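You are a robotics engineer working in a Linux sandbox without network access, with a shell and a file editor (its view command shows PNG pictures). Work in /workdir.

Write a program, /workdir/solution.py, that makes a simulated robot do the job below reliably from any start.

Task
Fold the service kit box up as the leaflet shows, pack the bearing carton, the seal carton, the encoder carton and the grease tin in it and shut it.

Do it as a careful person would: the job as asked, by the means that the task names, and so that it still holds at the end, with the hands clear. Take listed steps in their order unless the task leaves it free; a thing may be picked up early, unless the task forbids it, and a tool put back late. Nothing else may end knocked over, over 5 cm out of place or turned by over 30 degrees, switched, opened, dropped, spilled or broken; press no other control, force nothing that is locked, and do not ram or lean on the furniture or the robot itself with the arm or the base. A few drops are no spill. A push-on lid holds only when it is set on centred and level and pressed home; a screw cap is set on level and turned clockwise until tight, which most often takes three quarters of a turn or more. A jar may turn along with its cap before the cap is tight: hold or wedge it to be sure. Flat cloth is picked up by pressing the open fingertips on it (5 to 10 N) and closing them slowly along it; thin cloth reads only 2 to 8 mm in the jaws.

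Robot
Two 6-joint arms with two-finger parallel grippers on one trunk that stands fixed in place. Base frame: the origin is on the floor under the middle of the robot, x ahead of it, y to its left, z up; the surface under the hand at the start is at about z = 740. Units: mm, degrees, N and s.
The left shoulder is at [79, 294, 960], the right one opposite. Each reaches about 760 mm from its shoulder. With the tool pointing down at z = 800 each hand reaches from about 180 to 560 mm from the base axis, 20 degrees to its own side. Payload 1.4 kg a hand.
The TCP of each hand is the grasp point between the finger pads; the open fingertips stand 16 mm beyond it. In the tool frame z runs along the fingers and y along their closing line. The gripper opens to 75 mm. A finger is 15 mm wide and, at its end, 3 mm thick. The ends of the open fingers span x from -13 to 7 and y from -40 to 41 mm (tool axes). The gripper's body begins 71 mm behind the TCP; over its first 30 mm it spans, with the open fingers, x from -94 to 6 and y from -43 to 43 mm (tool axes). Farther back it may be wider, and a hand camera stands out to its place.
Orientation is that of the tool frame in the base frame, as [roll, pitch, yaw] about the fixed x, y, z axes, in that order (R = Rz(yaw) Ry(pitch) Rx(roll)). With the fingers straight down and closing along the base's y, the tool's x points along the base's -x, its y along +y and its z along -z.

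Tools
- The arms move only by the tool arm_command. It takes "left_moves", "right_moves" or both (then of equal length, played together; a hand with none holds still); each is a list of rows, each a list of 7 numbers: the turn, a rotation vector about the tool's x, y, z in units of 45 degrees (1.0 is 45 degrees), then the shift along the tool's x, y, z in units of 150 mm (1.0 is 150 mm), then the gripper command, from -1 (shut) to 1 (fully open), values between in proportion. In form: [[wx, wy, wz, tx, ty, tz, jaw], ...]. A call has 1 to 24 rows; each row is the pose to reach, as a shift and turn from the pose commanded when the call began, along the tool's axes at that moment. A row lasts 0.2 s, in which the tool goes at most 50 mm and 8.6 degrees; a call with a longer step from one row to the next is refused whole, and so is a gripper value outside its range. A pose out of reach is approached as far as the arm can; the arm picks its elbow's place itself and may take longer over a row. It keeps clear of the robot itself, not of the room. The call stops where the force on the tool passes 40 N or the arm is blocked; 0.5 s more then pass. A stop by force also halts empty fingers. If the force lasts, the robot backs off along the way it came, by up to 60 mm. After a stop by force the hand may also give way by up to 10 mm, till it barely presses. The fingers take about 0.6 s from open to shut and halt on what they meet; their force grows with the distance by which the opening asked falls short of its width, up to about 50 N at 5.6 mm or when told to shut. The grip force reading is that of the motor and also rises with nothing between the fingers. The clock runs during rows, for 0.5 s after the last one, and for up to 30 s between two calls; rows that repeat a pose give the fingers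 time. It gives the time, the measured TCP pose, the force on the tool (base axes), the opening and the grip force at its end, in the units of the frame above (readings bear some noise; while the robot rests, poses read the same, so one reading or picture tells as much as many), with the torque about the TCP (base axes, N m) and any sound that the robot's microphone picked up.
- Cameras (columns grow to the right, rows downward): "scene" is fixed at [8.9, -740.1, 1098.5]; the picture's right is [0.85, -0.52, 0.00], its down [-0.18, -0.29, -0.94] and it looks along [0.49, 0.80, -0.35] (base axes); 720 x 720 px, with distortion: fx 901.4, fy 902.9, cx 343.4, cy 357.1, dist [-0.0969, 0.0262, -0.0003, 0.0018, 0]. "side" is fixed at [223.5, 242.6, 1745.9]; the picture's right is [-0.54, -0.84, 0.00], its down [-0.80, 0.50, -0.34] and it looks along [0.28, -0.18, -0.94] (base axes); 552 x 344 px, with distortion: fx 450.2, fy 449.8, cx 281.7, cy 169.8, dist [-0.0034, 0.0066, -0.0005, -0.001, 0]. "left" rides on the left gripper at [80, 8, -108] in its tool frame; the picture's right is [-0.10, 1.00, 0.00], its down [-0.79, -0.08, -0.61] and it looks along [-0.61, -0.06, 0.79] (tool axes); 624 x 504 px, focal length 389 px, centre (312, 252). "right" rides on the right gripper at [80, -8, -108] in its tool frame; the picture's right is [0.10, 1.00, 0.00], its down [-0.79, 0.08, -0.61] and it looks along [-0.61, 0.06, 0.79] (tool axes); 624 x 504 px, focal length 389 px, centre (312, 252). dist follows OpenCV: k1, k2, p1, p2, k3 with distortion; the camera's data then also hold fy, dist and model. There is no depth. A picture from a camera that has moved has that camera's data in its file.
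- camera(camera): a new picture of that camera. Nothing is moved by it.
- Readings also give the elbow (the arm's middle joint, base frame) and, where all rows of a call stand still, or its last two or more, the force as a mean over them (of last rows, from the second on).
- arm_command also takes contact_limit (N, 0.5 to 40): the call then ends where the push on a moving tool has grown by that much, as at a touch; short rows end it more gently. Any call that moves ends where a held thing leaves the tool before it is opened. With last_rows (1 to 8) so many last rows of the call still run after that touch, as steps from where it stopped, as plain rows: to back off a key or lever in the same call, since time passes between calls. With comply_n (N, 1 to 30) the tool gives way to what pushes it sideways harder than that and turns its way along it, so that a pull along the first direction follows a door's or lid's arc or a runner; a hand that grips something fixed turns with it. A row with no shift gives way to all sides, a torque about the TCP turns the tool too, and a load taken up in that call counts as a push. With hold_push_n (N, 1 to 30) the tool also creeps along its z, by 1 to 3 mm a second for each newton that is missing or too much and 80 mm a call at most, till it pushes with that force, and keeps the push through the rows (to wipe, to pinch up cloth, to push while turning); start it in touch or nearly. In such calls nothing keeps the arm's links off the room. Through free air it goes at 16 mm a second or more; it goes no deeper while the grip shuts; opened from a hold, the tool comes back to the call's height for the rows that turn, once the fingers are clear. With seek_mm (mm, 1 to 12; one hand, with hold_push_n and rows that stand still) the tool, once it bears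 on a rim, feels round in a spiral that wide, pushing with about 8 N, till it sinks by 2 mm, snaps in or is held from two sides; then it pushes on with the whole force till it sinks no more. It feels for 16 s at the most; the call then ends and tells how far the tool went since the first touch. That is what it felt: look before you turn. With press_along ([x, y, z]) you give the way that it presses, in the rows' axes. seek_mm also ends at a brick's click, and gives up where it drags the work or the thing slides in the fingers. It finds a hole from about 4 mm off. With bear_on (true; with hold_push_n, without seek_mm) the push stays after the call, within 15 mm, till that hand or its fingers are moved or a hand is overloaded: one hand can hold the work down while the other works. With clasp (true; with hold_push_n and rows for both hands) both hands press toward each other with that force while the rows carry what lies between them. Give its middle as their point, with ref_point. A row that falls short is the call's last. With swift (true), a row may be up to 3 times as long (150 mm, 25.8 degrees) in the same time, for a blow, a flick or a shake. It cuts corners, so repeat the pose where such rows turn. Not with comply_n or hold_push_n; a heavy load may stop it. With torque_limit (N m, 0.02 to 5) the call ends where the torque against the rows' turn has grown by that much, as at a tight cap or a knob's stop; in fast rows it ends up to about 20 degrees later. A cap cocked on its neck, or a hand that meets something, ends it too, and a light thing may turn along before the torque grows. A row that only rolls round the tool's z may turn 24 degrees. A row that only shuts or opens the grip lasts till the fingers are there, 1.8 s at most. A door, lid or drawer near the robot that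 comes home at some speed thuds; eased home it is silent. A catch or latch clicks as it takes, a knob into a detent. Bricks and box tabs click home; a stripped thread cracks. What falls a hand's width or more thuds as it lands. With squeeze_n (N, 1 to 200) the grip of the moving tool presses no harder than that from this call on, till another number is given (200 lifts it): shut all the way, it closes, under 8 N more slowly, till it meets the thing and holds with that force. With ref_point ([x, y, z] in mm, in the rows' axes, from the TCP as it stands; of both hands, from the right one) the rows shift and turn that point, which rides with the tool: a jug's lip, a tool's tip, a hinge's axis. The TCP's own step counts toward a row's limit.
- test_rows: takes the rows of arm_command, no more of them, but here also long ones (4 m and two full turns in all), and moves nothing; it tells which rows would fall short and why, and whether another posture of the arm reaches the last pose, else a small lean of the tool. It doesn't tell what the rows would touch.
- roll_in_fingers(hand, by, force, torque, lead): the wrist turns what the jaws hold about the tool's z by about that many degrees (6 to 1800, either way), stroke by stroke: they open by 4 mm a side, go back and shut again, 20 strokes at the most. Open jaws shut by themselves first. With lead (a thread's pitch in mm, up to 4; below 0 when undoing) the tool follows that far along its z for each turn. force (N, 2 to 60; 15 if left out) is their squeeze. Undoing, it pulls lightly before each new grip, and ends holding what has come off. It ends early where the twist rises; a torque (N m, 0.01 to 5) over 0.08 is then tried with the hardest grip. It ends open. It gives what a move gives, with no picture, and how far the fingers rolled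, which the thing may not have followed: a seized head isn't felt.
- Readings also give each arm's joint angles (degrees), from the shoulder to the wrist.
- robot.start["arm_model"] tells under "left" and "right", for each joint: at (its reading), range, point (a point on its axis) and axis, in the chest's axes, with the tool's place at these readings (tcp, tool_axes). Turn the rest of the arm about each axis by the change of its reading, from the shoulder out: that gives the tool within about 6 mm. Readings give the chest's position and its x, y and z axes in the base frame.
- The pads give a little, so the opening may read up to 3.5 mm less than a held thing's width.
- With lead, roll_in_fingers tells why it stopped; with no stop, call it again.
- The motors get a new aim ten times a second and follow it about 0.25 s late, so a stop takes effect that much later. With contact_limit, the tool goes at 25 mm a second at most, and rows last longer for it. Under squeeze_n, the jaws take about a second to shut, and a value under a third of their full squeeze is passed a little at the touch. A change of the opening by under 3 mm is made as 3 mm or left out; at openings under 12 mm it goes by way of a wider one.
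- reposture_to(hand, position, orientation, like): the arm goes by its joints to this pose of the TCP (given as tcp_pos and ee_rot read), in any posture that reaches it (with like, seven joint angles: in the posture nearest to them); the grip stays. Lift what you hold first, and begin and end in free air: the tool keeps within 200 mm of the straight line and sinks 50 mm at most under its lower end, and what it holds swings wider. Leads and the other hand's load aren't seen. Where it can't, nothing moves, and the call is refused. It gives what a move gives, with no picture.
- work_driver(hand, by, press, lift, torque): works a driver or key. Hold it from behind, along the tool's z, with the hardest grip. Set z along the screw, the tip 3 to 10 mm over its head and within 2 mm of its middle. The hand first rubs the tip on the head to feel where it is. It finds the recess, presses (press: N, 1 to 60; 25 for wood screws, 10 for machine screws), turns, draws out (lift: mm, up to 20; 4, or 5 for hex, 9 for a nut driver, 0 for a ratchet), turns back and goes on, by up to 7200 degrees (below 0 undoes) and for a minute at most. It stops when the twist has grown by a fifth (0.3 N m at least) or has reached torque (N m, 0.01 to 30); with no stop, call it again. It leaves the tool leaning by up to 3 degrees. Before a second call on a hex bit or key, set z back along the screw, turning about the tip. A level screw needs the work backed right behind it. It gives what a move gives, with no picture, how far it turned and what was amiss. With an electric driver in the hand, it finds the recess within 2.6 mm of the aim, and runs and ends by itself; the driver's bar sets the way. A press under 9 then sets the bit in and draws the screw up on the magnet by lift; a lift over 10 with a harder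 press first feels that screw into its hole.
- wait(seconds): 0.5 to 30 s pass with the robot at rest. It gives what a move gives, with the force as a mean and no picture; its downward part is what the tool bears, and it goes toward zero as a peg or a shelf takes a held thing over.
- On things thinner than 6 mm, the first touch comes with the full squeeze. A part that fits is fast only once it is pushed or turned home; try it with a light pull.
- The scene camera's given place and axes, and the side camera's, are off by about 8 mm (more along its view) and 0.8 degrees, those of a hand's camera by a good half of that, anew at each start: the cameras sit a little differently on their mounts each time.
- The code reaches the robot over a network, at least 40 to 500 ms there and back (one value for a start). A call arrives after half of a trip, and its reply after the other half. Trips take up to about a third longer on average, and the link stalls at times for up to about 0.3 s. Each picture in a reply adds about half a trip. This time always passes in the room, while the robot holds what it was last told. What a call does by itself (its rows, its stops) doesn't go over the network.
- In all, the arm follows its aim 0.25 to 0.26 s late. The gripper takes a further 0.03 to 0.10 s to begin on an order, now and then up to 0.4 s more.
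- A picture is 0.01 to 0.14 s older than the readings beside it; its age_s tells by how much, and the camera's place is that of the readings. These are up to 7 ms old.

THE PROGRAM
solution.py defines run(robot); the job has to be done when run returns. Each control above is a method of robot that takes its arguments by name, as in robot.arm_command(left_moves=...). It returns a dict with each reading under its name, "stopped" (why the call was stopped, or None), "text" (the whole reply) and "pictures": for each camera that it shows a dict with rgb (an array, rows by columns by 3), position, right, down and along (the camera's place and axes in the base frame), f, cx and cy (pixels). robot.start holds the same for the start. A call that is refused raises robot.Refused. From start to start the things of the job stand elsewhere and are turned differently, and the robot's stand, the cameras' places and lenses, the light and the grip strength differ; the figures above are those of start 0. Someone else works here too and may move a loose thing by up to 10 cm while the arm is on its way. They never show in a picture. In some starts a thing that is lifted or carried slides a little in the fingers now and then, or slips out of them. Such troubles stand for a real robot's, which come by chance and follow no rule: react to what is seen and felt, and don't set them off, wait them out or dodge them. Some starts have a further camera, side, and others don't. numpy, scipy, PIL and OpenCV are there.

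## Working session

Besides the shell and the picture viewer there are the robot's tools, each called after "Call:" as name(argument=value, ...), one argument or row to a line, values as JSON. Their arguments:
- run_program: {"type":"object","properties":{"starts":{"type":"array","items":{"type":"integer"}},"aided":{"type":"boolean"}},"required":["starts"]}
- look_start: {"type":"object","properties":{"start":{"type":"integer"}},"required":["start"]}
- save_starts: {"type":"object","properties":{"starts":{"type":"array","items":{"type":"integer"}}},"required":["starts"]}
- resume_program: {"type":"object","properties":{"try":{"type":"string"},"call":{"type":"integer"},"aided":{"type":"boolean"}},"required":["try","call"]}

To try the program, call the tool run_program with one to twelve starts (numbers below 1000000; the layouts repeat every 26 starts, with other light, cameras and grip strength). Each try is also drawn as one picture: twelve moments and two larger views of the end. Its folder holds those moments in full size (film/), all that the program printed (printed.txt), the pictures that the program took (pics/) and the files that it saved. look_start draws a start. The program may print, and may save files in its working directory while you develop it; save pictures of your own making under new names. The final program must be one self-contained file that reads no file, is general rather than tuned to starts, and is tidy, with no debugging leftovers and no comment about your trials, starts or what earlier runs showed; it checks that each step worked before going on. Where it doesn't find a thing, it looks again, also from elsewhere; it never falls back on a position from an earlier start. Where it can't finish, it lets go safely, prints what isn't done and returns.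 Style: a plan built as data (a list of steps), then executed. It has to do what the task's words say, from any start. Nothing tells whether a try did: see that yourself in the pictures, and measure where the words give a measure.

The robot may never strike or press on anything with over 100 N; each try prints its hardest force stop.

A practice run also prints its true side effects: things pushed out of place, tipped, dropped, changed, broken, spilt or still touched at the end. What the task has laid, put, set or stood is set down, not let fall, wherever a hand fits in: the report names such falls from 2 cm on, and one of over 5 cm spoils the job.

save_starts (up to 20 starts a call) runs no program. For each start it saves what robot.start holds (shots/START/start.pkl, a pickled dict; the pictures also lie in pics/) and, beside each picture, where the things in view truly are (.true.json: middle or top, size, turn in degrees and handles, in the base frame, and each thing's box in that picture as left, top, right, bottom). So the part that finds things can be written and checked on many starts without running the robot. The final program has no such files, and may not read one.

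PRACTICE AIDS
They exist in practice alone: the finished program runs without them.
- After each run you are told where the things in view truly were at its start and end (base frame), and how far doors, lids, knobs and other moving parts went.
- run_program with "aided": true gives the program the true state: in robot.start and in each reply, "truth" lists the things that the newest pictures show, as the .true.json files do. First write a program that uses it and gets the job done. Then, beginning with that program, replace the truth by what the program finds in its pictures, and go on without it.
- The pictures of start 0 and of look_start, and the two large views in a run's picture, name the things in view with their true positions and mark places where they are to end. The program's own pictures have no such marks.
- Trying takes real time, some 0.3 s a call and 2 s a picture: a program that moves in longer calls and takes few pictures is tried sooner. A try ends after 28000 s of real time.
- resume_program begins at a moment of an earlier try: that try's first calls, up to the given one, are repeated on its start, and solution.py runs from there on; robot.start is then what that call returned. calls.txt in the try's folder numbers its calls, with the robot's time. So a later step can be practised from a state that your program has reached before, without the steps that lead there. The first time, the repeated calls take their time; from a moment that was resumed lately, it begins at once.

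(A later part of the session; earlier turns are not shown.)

```bash
cd /workdir/dev; wc -l *.py; cat p1_math.py p3_box.py
```

```text
    15 cal1.py
    38 cal2.py
    11 cal3.py
    20 coll.py
    66 core0.py
    39 dbg.py
     6 ed.py
    55 exp0.py
    45 fake.py
    21 kin0.py
     6 lg.py
    36 old_shape.py
   130 p1_math.py
    43 p1b_shape.py
   171 p2_robot.py
   114 p3_box.py
   140 p4_see.py
   139 p5_belief.py
   159 p6_plan.py
   286 p7_job.py
   117 p7a_slide.py
   248 p7b_fold.py
   191 p7c_hem.py
   167 p7d_lid.py
    73 p7e_pack.py
    41 p7f_main.py
    16 sheet.py
    11 snaps.py
    26 util.py
    20 vis.py
    46 x1.py
   124 x2.py
    34 x3.py
  2654 total
import math
import re
from dataclasses import dataclass, field, fields, replace
from itertools import product

import cv2
import numpy as np
from scipy.spatial.transform import Rotation

EX, EY, EZ = np.eye(3)
HANDS = ("left", "right")


# ---------------------------------------------------------------- geometry

def vec(*values):
    return np.array(values, float)


def unit(v):
    return np.asarray(v, float) / np.linalg.norm(v)


def sind(a):
    return np.sin(np.radians(a))


def cosd(a):
    return np.cos(np.radians(a))


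def rot(axis, degrees):
    """Rotation matrix about a unit axis; an array of angles gives a stack."""
    x, y, z = axis
    k = np.array([[0, -z, y], [z, 0, -x], [-y, x, 0.0]])
    a = np.radians(degrees)[..., None, None]
    return np.eye(3) + np.sin(a) * k + (1 - np.cos(a)) * (k @ k)


def turn_of(matrix):
    return np.degrees(Rotation.from_matrix(matrix).as_rotvec())


def turned_by(turn):
    return Rotation.from_rotvec(np.radians(turn)).as_matrix()


def wrap(degrees):
    return (degrees + 180.0) % 360.0 - 180.0


def heading(v):
    return math.degrees(math.atan2(v[1], v[0]))


def apply(matrices, vectors):
    return np.einsum("...ij,...j->...i", matrices, vectors)


def tool_axes(facing, lean=0.0, roll=0.0):
    """Fingers down with the camera side toward the heading `facing`. The hand's body
    then leans toward the camera side by `lean`, and to the left of it by `roll`."""
    return rot(EZ, facing) @ rot(EX, -roll) @ rot(EY, lean) @ np.diag([1.0, -1.0, -1.0])


# -------------------------------------------------------------- kinematics

ARM_BASE = {"left": vec(60, 300, 960), "right": vec(60, -300, 960)}
SHOULDER_OFFSET, UPPER_ARM, WRIST_LINK = 20.0, 264.0, 74.0
FOREARM = vec(245, 0, 60)
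WRIST_IN_TOOL = vec(-44, 0, -166.3)
TOOL_AT_REST = np.diag([-1.0, 1.0, -1.0])
JOINT_LOW = vec(-145, -88, 24, -88, -88, -118)
JOINT_HIGH = vec(145, 118, 175, 88, 88, 118)
JOINT_STIFFNESS = vec(80, 80, 80, 20, 10, 10)  # N m / rad


def chain(hand, q):
    """Places and axes of the six joints, and the pose of the TCP."""
    q = np.asarray(q, float)
    r1 = rot(EZ, q[..., 0])
    r2 = r1 @ rot(EY, q[..., 1])
    r3 = r2 @ rot(EY, q[..., 2] - 90)
    r4 = r3 @ rot(EY, q[..., 3] - 90)
    r5 = r4 @ rot(EX, -q[..., 4])
    axes = r5 @ rot(EZ, -q[..., 5]) @ TOOL_AT_REST
    shoulder = ARM_BASE[hand] + SHOULDER_OFFSET * r1[..., 0]
    elbow = shoulder + UPPER_ARM * r2[..., 2]
    knuckle = elbow + r3 @ FOREARM
    wrist = knuckle - WRIST_LINK * r4[..., 2]
    places = np.stack([ARM_BASE[hand] + 0 * wrist, shoulder, elbow, knuckle, wrist, wrist], -2)
    pitch = r1[..., 1]
    spins = np.stack([r1[..., 2], pitch, pitch, pitch, -r4[..., 0], -r5[..., 2]], -2)
    return places, spins, wrist - axes @ WRIST_IN_TOOL, axes


def forward(hand, q):
    return chain(hand, q)[2:]


def inverse(hand, tcp, axes):
    """Joint angles for a pose. Beyond reach the elbow angle runs on below its range."""
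    w = tcp + axes @ WRIST_IN_TOOL - ARM_BASE[hand]
    q1 = np.degrees(np.arctan2(w[..., 1], w[..., 0]))
    m = rot(EZ, -q1) @ axes @ TOOL_AT_REST
    q5 = np.degrees(np.arcsin(np.clip(m[..., 1, 2], -1, 1)))
    pitch = np.degrees(np.arctan2(m[..., 0, 2], m[..., 2, 2]))
    q6 = np.degrees(np.arctan2(-m[..., 1, 0], m[..., 1, 1]))
    out = np.hypot(w[..., 0], w[..., 1]) - SHOULDER_OFFSET + WRIST_LINK * sind(pitch)
    up = w[..., 2] + WRIST_LINK * cosd(pitch)
    fore, span = np.linalg.norm(FOREARM), np.hypot(out, up)
    cos_bend = (span ** 2 - UPPER_ARM ** 2 - fore ** 2) / (2 * UPPER_ARM * fore)
    bend = np.degrees(np.arccos(np.clip(cos_bend, -1, 1)))
    q2 = np.degrees(np.arctan2(out, up) - np.arctan2(fore * sind(bend), UPPER_ARM + fore * cosd(bend)))
    q3 = bend + heading(FOREARM[::2])
    q4 = wrap(pitch + 180 - q2 - q3)
    return np.stack([q1, q2, q3 - np.maximum(span - UPPER_ARM - fore, 0) / 3, q4, q5, q6], -1)


def joint_room(q):
    """Degrees left to the nearest end of a joint's range."""
    return np.minimum(q - JOINT_LOW, JOINT_HIGH - q).min(-1)


def yielding(hand, q, point, force, moment):
    """How far the joints give under a load, and how far that takes the TCP."""
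    places, spins, tcp, _ = chain(hand, q)
    turns = (apply(np.cross(spins, point[..., None, :] - places), force) / 1000 + apply(spins, moment)) / JOINT_STIFFNESS
    give = (np.cross(spins, tcp[..., None, :] - places) * turns[..., None]).sum(-2)
    return np.degrees(turns), np.linalg.norm(give, axis=-1)


# ---------------------------------------------------------- the box's shape
# Box frame: origin in the middle of the floor, u across, v toward the lid.

TABLE, CARD = 740.0, 3.0
HALF_U, HALF_V, WALL = 91.5, 81.6, 53.0
EAR_V, ROLL_V, LID_V, FLAP_V, WING_U = 78.2, 141.5, 134.6, 287.4, 87.0


@dataclass
class Panel:
    parent: str
    pivot: np.ndarray
    axis: np.ndarray
    outline: np.ndarray


def make_panels():
    def panel(parent, pivot, axis, outline):
        points = np.array([(*p, 0) for p in outline], float)
        if np.cross(points, np.roll(points, -1, 0))[:, 2].sum() < 0:
            points = points[::-1]
        return Panel(parent, vec(*pivot, 0), np.asarray(axis, float), points)

    def both_halves(half):
        return half + [(-u, v) for u, v in reversed(half)]

    panels = {
        "floor": panel("", (0, 0), EX, both_halves([(HALF_U, -HALF_V), (HALF_U, HALF_V)])),
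        "front": panel("floor", (0, -HALF_V), -EX, both_halves([(HALF_U, -HALF_V), (HALF_U, -LID_V)])),
        "top": panel("front", (0, -LID_V), -EX, both_halves([(89, -LID_V), (89, -ROLL_V)])),
        "inner": panel("top", (0, -ROLL_V), -EX, both_halves(
            [(89, -ROLL_V), (86.5, -192.2), (68, -192.2), (66, -195), (36, -195), (34, -192.2)])),
        "back": panel("floor", (0, HALF_V), EX, both_halves([(HALF_U, HALF_V), (HALF_U, LID_V)])),
        "lid": panel("back", (0, LID_V), EX, both_halves([(WING_U, LID_V), (WING_U, FLAP_V)])),
        "flap": panel("lid", (0, FLAP_V), EX, both_halves([(82, FLAP_V), (70, 331.8)])),
    }
    ear = [(94, EAR_V), (142.6, EAR_V), (142.6, 118.7), (132.6, 139), (94, 139)]
    wing = [(WING_U, 140.5), (102.5, 148), (119, 167.2), (130.8, 192), (130.8, 264.5), (WING_U, 282)]
    for s, mark in ((1, "+"), (-1, "-")):
        side = [(HALF_U, -EAR_V), (HALF_U + WALL, -EAR_V), (HALF_U + WALL, EAR_V), (HALF_U, EAR_V)]
        panels["side" + mark] = panel("floor", (s * HALF_U, 0), -s * EY, [(s * u, v) for u, v in side])
        panels["wing" + mark] = panel("lid", (s * WING_U, 0), -s * EY, [(s * u, v) for u, v in wing])
        for t, end in ((-1, "front"), (1, "back")):
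            panels[f"{end} ear{mark}"] = panel("side" + mark, (0, t * EAR_V), t * EX, [(s * u, t * v) for u, v in ear])
    return panels


PANELS = make_panels()


def edge_samples(spacing=5.0):
    """Points along the panels' edges: panel index, place, direction."""
    rows = []
    for k, p in enumerate(PANELS.values()):
        for a, b in zip(p.outline, np.roll(p.outline, -1, 0)):
            count = int(np.linalg.norm(b - a) / spacing)
            rows += [(k, a + (b - a) * (i + 0.5) / count, unit(b - a)) for i in range(count)]
    return [np.array(column) for column in zip(*rows)]


EDGE_PANEL, EDGE_PLACE, EDGE_ALONG = edge_samples()


@dataclass
class Box:
    """Where the box lies and how far each crease is folded."""
    centre: np.ndarray
    yaw: float
    angles: dict = field(default_factory=lambda: dict.fromkeys(PANELS, 0.0))

    @property
    def axes(self):
        return rot(EZ, self.yaw)

    def at(self, u, v, height=0.0):
        """A place given from the floor's upper face."""
        return vec(*self.centre, TABLE + CARD) + self.axes @ vec(u, v, height)

    def folded(self, angles):
        return replace(self, angles={**self.angles, **angles})

    def toward(self, other, share):
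        return replace(self, centre=self.centre + (other.centre - self.centre) * share, yaw=self.yaw + (other.yaw - self.yaw) * share)

    def distance(self, other):
        """About how far its ends have to go."""
        return np.linalg.norm(other.centre - self.centre) + 3 * abs(wrap(other.yaw - self.yaw))

    def holds(self, point):
        return bool((np.abs((point - self.at(0, 0)) @ self.axes)[:2] < (HALF_U - 12, HALF_V - 12)).all())

    def outline(self):
        """Points along the edges of all panels."""
        return np.concatenate([EDGE_PLACE[EDGE_PANEL == k][::3] @ r.T + t for k, (r, t) in enumerate(list(self.frames().values())[1:])])

    def frames(self):
        out = {"": (self.axes, vec(*self.centre, TABLE + CARD / 2))}
        for name, p in PANELS.items():
            (r, t), own = out[p.parent], rot(p.axis, self.angles[name])
            out[name] = r @ own, t + r @ (p.pivot - own @ p.pivot)
        return out

    def on(self, name, u, v, height=0.0):
        """Where a point of the flat blank has gone with its panel."""
        r, t = self.frames()[name]
        return r @ vec(u, v, height) + t

    def slabs(self):
        """Both faces of each panel, as corner lists."""
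        frames = self.frames()
        return {n: np.array([(p.outline + k * CARD / 2 * EZ) @ frames[n][0].T + frames[n][1] for k in (1, -1)])
                for n, p in PANELS.items()}
```

```bash
cd /workdir/dev; cat p4_see.py p5_belief.py
```

```text
# ------------------------------------------------------------------ vision

@dataclass
class Camera:
    position: np.ndarray
    axes: np.ndarray  # columns: right, down, along
    focal: np.ndarray
    centre: np.ndarray
    distortion: np.ndarray

    @classmethod
    def of(cls, picture):
        u, _, v = np.linalg.svd(np.column_stack([picture[k] for k in ("right", "down", "along")]))
        return cls(np.array(picture["position"], float), u @ v, vec(picture["f"], picture.get("fy", picture["f"])),
                   vec(picture["cx"], picture["cy"]), np.array(picture.get("dist", np.zeros(5)), float))

    def moved(self, change):
        """Shifted and turned along its own axes."""
        return replace(self, position=self.position + self.axes @ change[:3], axes=self.axes @ turned_by(change[3:]))

    def depth(self, points):
        return (points - self.position) @ self.axes[:, 2]

    def project(self, points):
        p = (points - self.position) @ self.axes
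        return p[..., :2] / np.maximum(p[..., 2:], 10.0) * self.focal + self.centre

    def on_level(self, pixels, z):
        rays = np.concatenate([(pixels - self.centre) / self.focal, np.ones_like(pixels[..., :1])], -1) @ self.axes.T
        return self.position + rays * ((z - self.position[2]) / np.minimum(rays[..., 2:], -1e-3))


CARD_TINT, TABLE_TINT, GREY_TINT = vec(0.43, 0.12), vec(-0.35, 0.04), vec(0.04, 0.02)


def tints(rgb):
    """Red against blue, and green against both: neither depends on the brightness."""
    r, g, b = np.log(rgb + 8).transpose(2, 0, 1)
    return np.dstack([r - b, 2 * g - r - b])


def colour_cast(tint):
    """The camera's cast, and the share of the picture that bears it out."""
    tint = tint[::3, ::3].reshape(-1, 2)
    casts = np.arange(-0.33, 0.33, 0.01)[:, None]
    card, table, grey = (np.abs(tint[:, 0] - t[0] - casts) < 0.04 for t in (CARD_TINT, TABLE_TINT, GREY_TINT))
    k = (card.mean(1) ** 0.25 + table.mean(1) ** 0.25 + 0.5 * grey.mean(1) ** 0.25).argmax()
    offsets = np.vstack([tint[card[k]] - CARD_TINT, tint[table[k]] - TABLE_TINT, np.zeros(2)])
    return np.median(offsets, 0), min(card[k].mean(), table[k].mean())


class View:
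    """A picture freed of distortion. Its warmth is 1 on card, -1 on the table and 0 on grey."""

    def __init__(self, name, picture, casts):
        self.name, self.camera = name, Camera.of(picture)
        rgb, c = np.ascontiguousarray(picture["rgb"]), self.camera
        if c.distortion.any():
            rgb = cv2.undistort(rgb, np.array([[c.focal[0], 0, c.centre[0]], [0, c.focal[1], c.centre[1]], [0, 0, 1]]), c.distortion)
        self.rgb = cv2.GaussianBlur(rgb.astype(np.float32), (0, 0), 0.7)
        tint = tints(self.rgb)
        casts[name] = max(casts.get(name, (0, -1)), colour_cast(tint), key=lambda cast: cast[1])
        self.tint = (tint - casts[name][0]).astype(np.float32)
        self.light = np.log(self.rgb.mean(2) + 8)
        self.warmth = (self.tint[..., 0] - GREY_TINT[0]) / (CARD_TINT[0] - GREY_TINT[0])
        self.warmth = self.warmth.astype(np.float32)
        self.size = vec(rgb.shape[1], rgb.shape[0])

    def sample(self, image, pixels):
        flat = pixels.reshape(1, -1, 2).astype(np.float32)
        out = np.concatenate([cv2.remap(image, flat[:, k:k + 30000], None, cv2.INTER_LINEAR)[0]
                              for k in range(0, flat.shape[1], 30000)])
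        return out.reshape(pixels.shape[:-1] + image.shape[2:])

    def shows(self, pixels, margin=3):
        return ((pixels > margin) & (pixels < self.size - 1 - margin)).all(-1)


def placed(box, panels, places):
    frames = box.frames()
    r, t = (np.array([frames[n][k] for n in PANELS]) for k in (0, 1))
    return apply(r[panels], places) + t[panels]


def silhouette(box, camera, size, scale=1.0):
    mask = np.zeros((int(size[1] * scale), int(size[0] * scale)), np.uint8)
    for slab in box.slabs().values():
        if camera.depth(slab).max() > 20:
            for face in camera.project(slab):
                corners = np.clip(((face + 0.5) * scale - 0.5) * 8, -1e5, 1e5)
                cv2.fillPoly(mask, [corners.round().astype(np.int32)], 1, shift=3)
    return mask


def match_outline(view, camera, box, reach):
    """Pair points of the model's outline with the nearest step from card to table colour."""
    out = np.cross(EDGE_ALONG, EZ)
    faces = [EDGE_PLACE + k * CARD / 2 * EZ for k in (1, -1)]
    upper, lower, ahead, beyond = (placed(box, EDGE_PANEL, p) for p in (*faces, faces[0] + EDGE_ALONG, faces[0] + out))
    pixel = camera.project(upper)
    along = camera.project(ahead) - pixel
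    normal = along[:, ::-1] * (1, -1) / np.maximum(np.linalg.norm(along, axis=1, keepdims=True), 1e-6)
    normal *= np.sign(((camera.project(beyond) - pixel) * normal).sum(1))[:, None]
    low = ((camera.project(lower) - pixel) * normal).sum(1) > 0
    places = np.where(low[:, None], faces[1], faces[0])
    pixel = np.where(low[:, None], camera.project(lower), pixel)
    mask = silhouette(box, camera, view.size).astype(np.float32)
    keep = view.shows(pixel) & (camera.depth(upper) > 40)
    for distance in (2.5, 5):
        keep &= view.sample(mask, pixel + distance * normal) < 0.3
    steps = np.arange(-reach - 3, reach + 3.1, 0.5)
    lines = pixel[:, None] + steps[:, None] * normal[:, None]
    warmth = view.sample(view.warmth, lines)
    inside, outside = warmth[:, :-12], warmth[:, 12:]
    drop = (warmth[:, 4:-8] - warmth[:, 8:-4]) * (inside > 0.4) * (outside < -0.5) * view.shows(lines[:, 6:-6])
    best = (drop * (1 - 0.5 * np.abs(steps[6:-6]) / reach)).argmax(1)
    rows = np.arange(len(best))
    keep &= drop[rows, best] > 0.45
    near = np.clip(best[:, None] + np.arange(-3, 4), 0, drop.shape[1] - 1)
    weight = np.maximum(drop[rows[:, None], near], 1e-6) ** 2
    found = pixel + normal * ((steps[6:-6][near] * weight).sum(1) / weight.sum(1))[:, None]
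    return EDGE_PANEL[keep], places[keep], found[keep], normal[keep]


def fingertips(view, expected):
    """The tips of the open fingers, where they stand out against card or table."""
    found = []
    for x, y in expected.astype(int):
        window = np.s_[y - 36:y + 70, x - 40:x + 40]
        finger = (np.abs(view.warmth[window]) < 0.55).astype(np.uint8)
        finger = cv2.morphologyEx(finger, cv2.MORPH_OPEN, np.ones((5, 5)))
        labels = cv2.connectedComponents(finger)[1]
        finger = labels == np.bincount(labels[-1], weights=finger[-1]).argmax()
        widths = finger.sum(1)
        top = (widths > 0).argmax()
        if 3 < top < 68 and 10 <= widths[top + 8] <= 21 and 22 <= widths[top + 24] <= 38:
            found.append(vec(x - 40 + np.nonzero(finger[top:top + 4])[1].mean(), y - 36 + top))
    return np.array(found) if len(found) == 2 else None


# ------------------------------------------------------------------ belief
# One Kalman filter holds the errors of the arms and cameras, the box's place and its folds.

BLOCK = {"left": np.s_[0:18], "right": np.s_[18:36], "scene": np.s_[36:42], "side": np.s_[42:48],
         "blur": np.s_[48:54], "place": np.s_[54:57], "folds": np.s_[57:57 + len(PANELS)]}
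FOLD = {name: 57 + k for k, name in enumerate(PANELS)}
ARM_DOUBT = vec(1, 1.5, 1.5, 2.5, 2.5, 2, 6, 6, 5, 0.7, 0.9, 0.4, 3.5, 3.5, 4.5, 0.4, 0.4, 0.4)
CAMERA_DOUBT = vec(6, 6, 9, 0.6, 0.6, 0.6)
PICTURE_DOUBT = vec(0.3, 0.3, 0.3, 0.1, 0.1, 0.1)
FINGER_APEX = np.array([[4.1, -39.5, TIP], [4.1, 39.5, TIP]])


def carried_by():
    """For each pair of panels, whether the first turns with the second's crease."""
    names = list(PANELS)
    table = np.zeros((len(names), len(names)))
    for k, name in enumerate(names):
        while name != "floor":
            table[k, names.index(name)] = 1
            name = PANELS[name].parent
    return table


CARRIED_BY = carried_by()


class Belief:
    def __init__(self, body):
        self.body, self.casts, self.mounts, self.seen_at = body, {}, {}, {}
        self.x = np.zeros(BLOCK["folds"].stop)
        self.cov = np.diag(np.r_[ARM_DOUBT, ARM_DOUBT, CAMERA_DOUBT, CAMERA_DOUBT, PICTURE_DOUBT,
                                 30, 30, 10, np.full(len(PANELS), 0.2)] ** 2)
        for h, arm in body.arms.items():
            c = Camera.of(body.robot.start["pictures"][h])
            self.mounts[h] = arm.read_axes.T @ (c.position - arm.read_tcp), arm.read_axes.T @ c.axes
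            self.seen_at[h] = arm.q

    @property
    def box(self):
        return self.box_of(self.x)

    @staticmethod
    def box_of(x):
        return Box(x[54:56].copy(), x[56], dict(zip(PANELS, x[BLOCK["folds"]])))

    def assume(self, index, value, doubt):
        self.x[index] = value
        self.cov[index, :] = self.cov[:, index] = 0
        index = np.arange(len(self.x))[index]
        self.cov[index, index] = np.square(doubt)

    def expect_place(self, box, doubt):
        self.assume(BLOCK["place"], (*box.centre, box.yaw), (doubt, doubt, doubt / 3))

    def loosen(self, index, doubt):
        index = np.arange(len(self.x))[index]
        self.cov[index, index] += np.square(doubt)

    def view(self, name, picture=None):
        view = View(name, picture or self.body.picture(name), self.casts)
        if name in HANDS:
            place, axes = self.mounts[name]
            tool = view.camera.axes @ axes.T
            view.q = inverse(name, view.camera.position - tool @ place, tool)
            view.width = self.body.arms[name].width
        return view

    def camera(self, view, x=None):
        x = self.x if x is None else x
        error, camera = x[BLOCK[view.name]], view.camera
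        if view.name in HANDS:
            (tcp, tool), (place, axes) = true_pose(view.name, view.q, error), self.mounts[view.name]
            camera = replace(camera, position=tcp + tool @ place, axes=tool @ axes)
        return camera.moved(error[-6:])

    def drift(self, view):
        """What the error model leaves out grows with the way that the joints have gone."""
        if view.name in HANDS:
            way = np.sqrt(np.abs(view.q - self.seen_at[view.name]) / 30)
            self.loosen(BLOCK[view.name], np.r_[way * (0.05, 0.08, 0.08, 0.15, 0.15, 0.1), np.zeros(12)])
            self.seen_at[view.name] = view.q

    def learn_mount(self, view):
        """Place a hand's camera by where it sees the open fingertips."""
        place, axes = self.mounts[view.name]
        camera = replace(view.camera, position=place, axes=axes)
        found = fingertips(view, camera.project(FINGER_APEX)) if view.width > OPEN - 1 else None
        if found is None:
            return False
        mount = np.arange(len(self.x))[BLOCK[view.name]][-6:]
        tips = lambda change: camera.moved(change).project(FINGER_APEX).ravel()
        slope = np.zeros((4, len(self.x)))
        slope[:, mount] = np.transpose([tips(self.x[mount] + e) - tips(self.x[mount]) for e in np.eye(6)])
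        gain = self.cov @ slope.T @ np.linalg.inv(slope @ self.cov @ slope.T + 1.5 ** 2 * np.eye(4))
        self.x = self.x + gain @ (found.ravel() - tips(self.x[mount]))
        self.cov = self.cov - gain @ slope @ self.cov
        return True

    def slopes(self, view, x, panels, places, normals):
        """Pixels of points on the box, and how they move along their normals with the state."""
        box, steady = self.box_of(x), self.camera(view, x)
        camera, points = steady.moved(x[BLOCK["blur"]]), placed(box, panels, places)
        pixels = camera.project(points)
        local = np.column_stack([normals * camera.focal, -(normals * (pixels - camera.centre)).sum(1)])
        pull = local @ camera.axes.T / np.maximum(camera.depth(points), 10)[:, None]
        about = lambda centre: np.radians(np.cross(points - centre, pull))
        by_camera = -np.hstack([pull, about(camera.position)])
        slope = np.zeros((len(points), len(x)))
        for k in range(len(x))[BLOCK[view.name]]:
            other = self.camera(view, x + 0.01 * (np.arange(len(x)) == k))
            slope[:, k] = by_camera @ np.r_[other.position - steady.position, turn_of(other.axes @ steady.axes.T)] / 0.01
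        slope[:, BLOCK["blur"]] = np.hstack([by_camera[:, :3] @ camera.axes, by_camera[:, 3:] @ camera.axes])
        slope[:, BLOCK["place"]] = np.column_stack([pull[:, :2], about(box.at(0, 0))[:, 2]])
        for k, (name, (r, t)) in enumerate(list(box.frames().items())[1:]):
            slope[:, FOLD[name]] = about(r @ PANELS[name].pivot + t) @ r @ PANELS[name].axis * CARRIED_BY[panels, k]
        return pixels, slope

    def fit(self, view, reaches=(24, 16, 10, 6, 4, 3)):
        """Draw the model onto the picture's edges. Returns the share of them that agree."""
        self.drift(view)
        self.assume(BLOCK["blur"], 0, PICTURE_DOUBT)
        prior, x = np.linalg.inv(self.cov), self.x.copy()
        for reach in reaches:
            camera = self.camera(view, x).moved(x[BLOCK["blur"]])
            panels, places, found, normals = match_outline(view, camera, self.box_of(x), reach)
            if len(found) < 12:
                return 0.0
            for _ in range(2):
                pixels, slope = self.slopes(view, x, panels, places, normals)
                miss, scale = ((pixels - found) * normals).sum(1), max(0.7, reach / 4)
                weight = 1 / (scale ** 2 + miss ** 2) / 4
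                information = prior + slope.T @ (slope * weight[:, None])
                x = x - np.linalg.solve(information, slope.T @ (weight * miss) + prior @ (x - self.x))
        self.x, self.cov = x, np.linalg.inv(information)
        for h, arm in self.body.arms.items():
            arm.error = x[BLOCK[h]][:12].copy()
        return float((np.abs(miss) < 1.5).mean())
```

```bash
cd /workdir/dev; cat p2_robot.py p7_job.py
```

```text
# ------------------------------------------------------------------ motion

OPEN, TIP = 75.0, 16.0
WORK_MIDDLE = vec(400, 0, 750)
MOST_GIVE = 102.0  # an arm that trails its command by much more counts as blocked


def true_pose(hand, q, error):
    """The TCP's pose, given the errors of the six readings and of the arm's mount."""
    tcp, axes = forward(hand, q + error[:6])
    tilt = turned_by(error[9:12])
    return (tcp - WORK_MIDDLE) @ tilt.T + WORK_MIDDLE + error[6:9], tilt @ axes


class Trouble(Exception):
    """A step did not go as planned."""


@dataclass
class Goal:
    """A point of the tool, where it is to be, and the force it is to exert there."""
    point: np.ndarray
    axes: np.ndarray
    jaw: float
    offset: np.ndarray = field(default_factory=lambda: vec(0, 0, TIP))
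    force: np.ndarray = field(default_factory=lambda: np.zeros(3))
    moment: np.ndarray = field(default_factory=lambda: np.zeros(3))

    @property
    def tcp(self):
        return self.point - apply(self.axes, self.offset)

    @classmethod
    def stack(cls, goals):
        return cls(*(np.array([getattr(g, f.name) for g in goals], float) for f in fields(cls)))

    def slack(self, **changes):
        return replace(self, force=0 * self.force, moment=0 * self.moment, **changes)

    def shifted(self, by, **changes):
        return replace(self, point=self.point + by, **changes)

    def toward(self, other, share):
        mix = lambda a, b: a + (b - a) * share
        offset = mix(self.offset, other.offset)
        axes = self.axes @ turned_by(turn_of(self.axes.T @ other.axes) * share)
        return Goal(mix(self.point, other.point), axes, mix(self.jaw, other.jaw), offset,
                    mix(self.force, other.force), mix(self.moment, other.moment))


class Arm:
    """One arm: what it was last told, what it reads, and how far the readings are off."""

    def __init__(self, name, reply):
        self.name = name
        self.error = np.zeros(12)
        self.read(reply)
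        self.commanded = (self.read_tcp, self.read_axes)
        self.jaw = min(self.width, OPEN)
        self.settle()

    def read(self, reply):
        get = lambda key: np.array(reply[f"{self.name}_{key}"], float)
        self.read_tcp = get("tcp_pos")
        self.read_axes = Rotation.from_euler("xyz", get("ee_rot"), degrees=True).as_matrix()
        self.q = inverse(self.name, self.read_tcp, self.read_axes)
        self.width, self.grip = float(get("grip_width")), float(get("finger_force"))
        self.load = get("ft_force")

    def pose(self):
        return true_pose(self.name, self.q, self.error)

    def at(self, offset=(0, 0, TIP)):
        tcp, axes = self.pose()
        return tcp + axes @ np.asarray(offset, float)

    def settle(self):
        """Take the commanded pose as the start of the next path."""
        tcp, axes = true_pose(self.name, inverse(self.name, *self.commanded), self.error)
        self.goal = Goal(tcp + TIP * axes[:, 2], axes, self.jaw)

    def demands(self, goal):
        """The joint readings at a goal, how much farther the joints are sent for its force, and the way that this asks of the TCP."""
        back = turned_by(-self.error[9:])
        tcp, point = ((p - WORK_MIDDLE - self.error[6:9]) @ back.T + WORK_MIDDLE for p in (goal.tcp, goal.point))
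        q = inverse(self.name, tcp, back @ goal.axes)
        turns, give = yielding(self.name, q, point, goal.force, goal.moment)
        return q - self.error[:6], turns * (MOST_GIVE / np.maximum(give, MOST_GIVE))[..., None], give

    def joints_for(self, goal):
        return sum(self.demands(goal)[:2])


class Body:
    """Both arms and the cameras."""

    def __init__(self, robot):
        self.robot = robot
        self.reply = robot.start
        self.arms = {h: Arm(h, robot.start) for h in HANDS}
        self.sounds = []

    def picture(self, camera):
        return self.robot.camera(camera=camera)["pictures"][camera]

    def paced(self, stops, step, turn):
        """Rows through the stops, given as (joint angles, jaw) per hand, none of them too long."""
        rows = {h: [(inverse(h, *self.arms[h].commanded), self.arms[h].jaw)] for h in stops}
        for k in range(max(map(len, stops.values()))):
            legs = {h: (rows[h][-1], s[min(k, len(s) - 1)]) for h, s in stops.items()}
            count = 1
            for h, ((a, _), (b, _)) in legs.items():
                tcp, axes = forward(h, np.clip(np.linspace(a, b, 21), JOINT_LOW, JOINT_HIGH))
                turns = turn_of(axes[:-1].transpose(0, 2, 1) @ axes[1:])
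                count = max(count, math.ceil(20 * np.linalg.norm(np.diff(tcp, axis=0), axis=1).max() / step),
                            math.ceil(20 * np.linalg.norm(turns, axis=1).max() / turn))
            for h, ((a, jaw_a), (b, jaw_b)) in legs.items():
                rows[h] += zip(np.linspace(a, b, count + 1)[1:], np.linspace(jaw_a, jaw_b, count + 1)[1:])
        return {h: r[1:] for h, r in rows.items()}

    def play(self, stops, step=45.0, turn=8.0, carrying=False, **options):
        """Run the hands through their stops together. True if they got to the end."""
        while all(stops.values()):
            rows, moves, last = self.paced(stops, step, turn), {}, {}
            for h, r in rows.items():
                tcp0, axes0 = self.arms[h].commanded
                moves[f"{h}_moves"] = []
                for q, jaw in r[:24]:
                    tcp, axes = forward(h, np.clip(q, JOINT_LOW, JOINT_HIGH))
                    row = [*turn_of(axes0.T @ axes) / 45, *axes0.T @ (tcp - tcp0) / 150,
                           np.clip(2 * jaw / OPEN - 1, -1, 1)]
                    moves[f"{h}_moves"].append([float(x) for x in row])
                    last[h] = (tcp, axes), jaw
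            self.reply = reply = self.robot.arm_command(**moves, **options)
            self.sounds += re.findall(r"click|thud|crack", "".join(re.findall(r"heard:.*", reply["text"])))
            short = [h for h in rows if f"{h} hand out of reach" in reply["text"]]
            for h, arm in self.arms.items():
                arm.read(reply)
                if h in rows:
                    arm.commanded, arm.jaw = last[h]
                    if reply["stopped"] or h in short:
                        arm.commanded = (arm.read_tcp, arm.read_axes)
            slipped = re.search(r"row (\d+).*held thing left", reply["stopped"] or "")
            if short or reply["stopped"] and (carrying or not slipped):
                for h in rows:
                    self.arms[h].settle()
                return False
            done = min(int(slipped[1]), len(r) - 1) if slipped else 24
            stops = {h: r[done:] for h, r in rows.items()}
        return True

    def follow(self, paths, step=30.0, turn=6.0, hold=0, **options):
        """Move the hands through their goals together, on straight lines."""
        stops = {h: [] for h in paths}
        for k in range(max(map(len, paths.values()))):
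            legs = {h: (self.arms[h].goal, p[min(k, len(p) - 1)]) for h, p in paths.items()}
            count = 1
            for h, (a, b) in legs.items():
                (p0, r0), (p1, r1) = (forward(h, self.arms[h].joints_for(g)) for g in (a, b))
                count = max(count, math.ceil(np.linalg.norm(p1 - p0) / step),
                            math.ceil(np.linalg.norm(turn_of(r0.T @ r1)) / turn))
            for h, (a, b) in legs.items():
                goals = [a.toward(b, (i + 1) / count) for i in range(count)]
                stops[h] += [(self.arms[h].joints_for(g), g.jaw) for g in goals]
                self.arms[h].goal = b
        return self.play({h: s + s[-1:] * hold for h, s in stops.items()}, 48.0, 8.4, **options)

    def move(self, hand, *goals, **options):
        return self.follow({hand: goals}, **options)


# ----------------------------------------------------------------- the job

LEVEL = vec(1, 1, 0)


class Job:
    """The robot, what it believes about the room, and the moves that all steps share."""

    def __init__(self, robot):
        self.body = Body(robot)
        self.arms = self.body.arms
        self.belief = Belief(self.body)
        self.things, self.held, self.edge = {}, {}, 0.0

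    @property
    def box(self):
        return self.belief.box

    def blocks(self, without=(), box=None):
        things = [block for name, block in self.things.items() if name not in without]
        return panel_blocks(box or self.box, without) + things

    def plan(self, ways, box, without=()):
        ways = rank(self.body, ways, self.blocks(without, box), self.edge)
        if not ways:
            raise Trouble("it is out of reach")
        return ways

    def go(self, hand, end, jaw):
        """The jaws close before the way, or open after it."""
        arm, held = self.arms[hand], self.held.get(hand)
        blocks, narrow = [replace(b, half=b.half + 22 * bool(held)) for b in self.blocks([held])], min(jaw, arm.jaw)
        way = route(self.body, hand, end, arm.width if held else narrow, blocks)
        if way is None:
            return False
        stops = [(inverse(hand, *arm.commanded), narrow)] * int(narrow < arm.jaw) + [(q, narrow) for q in way]
        if not self.body.play({hand: stops + [(end, jaw)] * int(narrow < jaw)}, carrying=bool(held)):
            raise Trouble(f"the {hand} arm was stopped on its way")
        arm.settle()
        return True

    def rest(self, hand):
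        arm = self.arms[hand]
        if np.abs(inverse(hand, *arm.commanded) - REST[hand]).max() > 1:
            if not self.go(hand, REST[hand], arm.jaw if self.held.get(hand) else OPEN):
                raise Trouble(f"the {hand} arm has no clear way back")

    def travel(self, hand, goal):
        """Through free air to a goal."""
        end = self.arms[hand].joints_for(goal)
        if not self.go(hand, end, goal.jaw):
            self.rest(hand)
            if not self.go(hand, end, goal.jaw):
                raise Trouble(f"the {hand} arm has no clear way there")
        self.arms[hand].goal = goal

    def make_room(self, way):
        """Take the other arm back if it stands near where this one is to work."""
        idle = self.arms[other(way.hand)]
        if ball_gaps(way.balls, balls(idle.name, idle.q, idle.jaw)).min() < 70:
            self.rest(idle.name)

    def approach(self, way):
        """Go to where a way begins, and see whether the box still lies as it did."""
        before = self.box
        self.travel(way.hand, way.goals[0])
        self.look(way.hand)
        if before.distance(self.box) > 25:
            raise Trouble("the box is not where it was")

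    def move(self, hand, *goals, **options):
        self.follow({hand: goals}, **options)

    def follow(self, paths, **options):
        if not self.body.follow(paths, **options):
            raise Trouble(self.body.reply["stopped"] or "a pose was out of reach")

    def miss(self, hand, goal):
        return goal.point - self.arms[hand].at(goal.offset)

    def aim(self, hand, goal, within=1.2):
        """Go to a goal and take out what the joints' friction leaves. Returns that correction."""
        arm, told = self.arms[hand], goal
        self.move(hand, goal, step=20)
        for _ in range(2):
            miss = self.miss(hand, goal)
            if np.linalg.norm(miss) < within:
                break
            told = told.shifted(0.8 * miss, axes=turned_by(0.6 * turn_of(goal.axes @ arm.pose()[1].T)) @ told.axes)
            self.move(hand, told)
        return told.point - goal.point

    def track(self, goals, shifts, gain=0.6, **options):
        """Go to one goal a hand. `shifts` gathers what the hands named in it fall short by."""
        self.follow({h: [g.shifted(shifts.get(h, 0))] for h, g in goals.items()}, **options)
        for h in shifts.keys() & goals.keys():
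            shift = shifts[h] + gain * self.miss(h, goals[h])
            shifts[h] = shift * 25 / max(np.linalg.norm(shift), 25)

    def let_go(self):
        """Set down what is held, ease off, open and take both hands back."""
        for hand, arm in self.arms.items():
            arm.commanded = (arm.read_tcp, arm.read_axes)
            arm.settle()
            if self.held.pop(hand, None) and arm.width > 20:
                self.body.move(hand, arm.goal.shifted((TABLE - arm.at()[2]) * EZ), step=10, contact_limit=12)
            eased = replace(arm.goal, jaw=min(arm.width + 24, OPEN))
            self.body.move(hand, eased, eased, eased.shifted(np.clip(TABLE + 150 - arm.at()[2], 0, 90) * EZ))
        self.look("scene")
        for hand in HANDS + HANDS:
            self.go(hand, REST[hand], OPEN)


@dataclass
class Step:
    """A line of the plan. It offers ways for a working hand and for a helping one, does its work by the
    best of them, and is done when its panel stays folded by `least` degrees. It aims at `angle`."""
    name: str
    angle: float = 0.0
    least: float = 0.0
    comfort = 4.5  # the cost of its ways above which a better place for the box is sought

    def __str__(self):
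        return f"{type(self).__name__.lower()} {self.name}"

    def done(self, job):
        return job.box.angles[self.name] > self.least

    def outcome(self, box):
        return box.folded({self.name: max(self.angle, box.angles[self.name])})

    def touched(self):
        return family(self.name)

    def helpers(self, job, box):
        return []

    def mismatch(self, worker, helper):
        return 0.0

    def choose(self, job, box):
        workers, helpers = job.plan(self.workers(job, box), box, self.touched()), self.helpers(job, box)
        if not helpers:
            return workers[:1]
        return best_pair(workers[:30], self.rank_helpers(job, helpers, box), self.mismatch)

    def rank_helpers(self, job, ways, box):
        return job.plan(ways, box)


def family(name):
    """A panel and all that hang on it."""
    return [n for k, n in enumerate(PANELS) if CARRIED_BY[k, list(PANELS).index(name)]]


class Crease:
    """A place on a crease, and the hand's stance over it: jaws across the crease."""

    def __init__(self, box, name, along, camera=1, lean=0.0):
        panel = PANELS[name]
        r, t = box.frames()[panel.parent]
        self.name, self.stance, self.camera, self.lean = name, (along, camera, lean), camera, lean
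        self.point = r @ (panel.pivot + along * np.abs(panel.axis)) + t
        self.axis, self.up = r @ panel.axis, r[:, 2]
        self.out = np.cross(self.up, self.axis)
        self.upright = np.column_stack([camera * self.axis, -camera * self.out, -self.up]) @ rot(EY, -lean)

    def on(self, box):
        return Crease(box, self.name, *self.stance)

    def ray(self, angle):
        return self.out * cosd(angle) + self.up * sind(angle)

    def axes(self, roll):
        """The hand's body rolls toward the inside of the fold."""
        return rot(self.axis, roll) @ self.upright

    def inner_tip(self, width):
        return tip_point(self.lean, self.camera * width / 2)

    def outer_tip(self, width):
        return tip_point(self.lean, -self.camera * width / 2)


def stances(box, name, places, leans=(-25, -10, 0, 15, 30, 42)):
    for along, camera, lean in product(places, (1, -1), leans):
        crease = Crease(box, name, along, camera, lean)
        for hand in HANDS:
            yield hand, crease, 0.4 * abs(lean - 10) / 30


def crease_moment(name, angle):
    """N mm that it takes to fold a crease this far."""
    length = np.ptp(PANELS[name].outline @ PANELS[name].axis)
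    stiffness = 0.025 if name == "top" else 0.04 if PANELS[name].axis[0] else 0.092
    return length * min(stiffness * min(angle, 0.38 * angle + 10.5), 2.0)


SPRING_BACK = 0.65  # the share of a fold beyond its elastic part that stays


def overfold(rest):
    """How far a crease has to go for it to spring back to `rest`."""
    return rest / SPRING_BACK + 17


# ----------------------------------------------------------- holding the box

def tip_point(lean, across=0.0):
    """The corner of the fingertips that touches first."""
    return vec(np.interp(lean, (-5, 5), (-5, 6)), across, TIP)


def pin_ways(box, spots, push=np.zeros(3)):
    """Ways to press the open fingertips on card that lies flat. A spot is u, v and the force."""
    ways = []
    for facing, lean in product(range(0, 360, 24), (-20, 0, 18, 32, 43)):
        axes = tool_axes(box.yaw + facing, lean)
        for (u, v, weight), hand in product(spots, HANDS):
            down = Goal(box.at(u, v), axes, OPEN, tip_point(lean), -weight * EZ)
            ways.append(Way(hand, [down.slack().shifted(75 * EZ), bracing(down, push), down], abs(lean - 10) / 100, (u, v)))
    return ways


def pin(job, way):
    job.approach(way)
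    down = replace(way.goals[-1], point=job.box.at(*way.detail))
    job.move(way.hand, down.slack().shifted(8 * EZ), down.slack(), down, step=20)
    miss = job.miss(way.hand, down)
    if abs(miss[2]) > 12:
        raise Trouble("the holding hand did not land on the card")
    return down.shifted(-miss * LEVEL)


def unpin(job, hand, down):
    job.move(hand, down.slack(), down.slack().shifted(75 * EZ), step=40)


def bracing(down, force):
    """The holding hand's goal while the other one pushes on the box with `force`."""
    return replace(down, force=down.force - 0.7 * force * LEVEL)


def braced(job, hand, path, shift, down, **options):
    """One hand works while the other one holds against it. Returns how far the first falls short."""
    job.follow({hand: [g.shifted(shift) for g in path], other(hand): [bracing(down, g.force) for g in path]}, **options)
    return job.miss(hand, path[-1])


UPRIGHT = 12.0


def wall_grip(crease, box, jaw, beyond=0.0):
    """Fingers on both faces of a standing wall. They hold it up to `beyond` degrees nearer to upright."""
    crease, angle = crease.on(box), min(box.angles[crease.name] + beyond, 90)
    return Goal(crease.point + 24 * crease.ray(angle), crease.axes(angle - 90), jaw)


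def drawn_back(goal, by):
    return goal.shifted(-by * goal.axes[:, 2], jaw=36)


def hold_ways(box, places):
    ways = []
    for name in places:
        for hand, crease, cost in stances(box, name, places[name]):
            grip = wall_grip(crease, box, 36, UPRIGHT)
            ways.append(Way(hand, [grip.shifted(60 * EZ), grip], cost, crease))
    return ways


def hold(job, way):
    """Take the box by a wall. Returns the hand's goal."""
    job.approach(way)
    grip = wall_grip(way.detail, job.box, 36, UPRIGHT)
    grip = grip.shifted(job.aim(way.hand, grip.shifted(40 * EZ)))
    job.move(way.hand, grip, step=20)
    job.move(way.hand, replace(grip, jaw=0), hold=3, squeeze_n=35)
    return replace(grip, jaw=0)


def release(job, hand, grip):
    free = grip.slack(jaw=36)
    job.move(hand, grip.slack(), free, free, free.shifted(60 * EZ))
```

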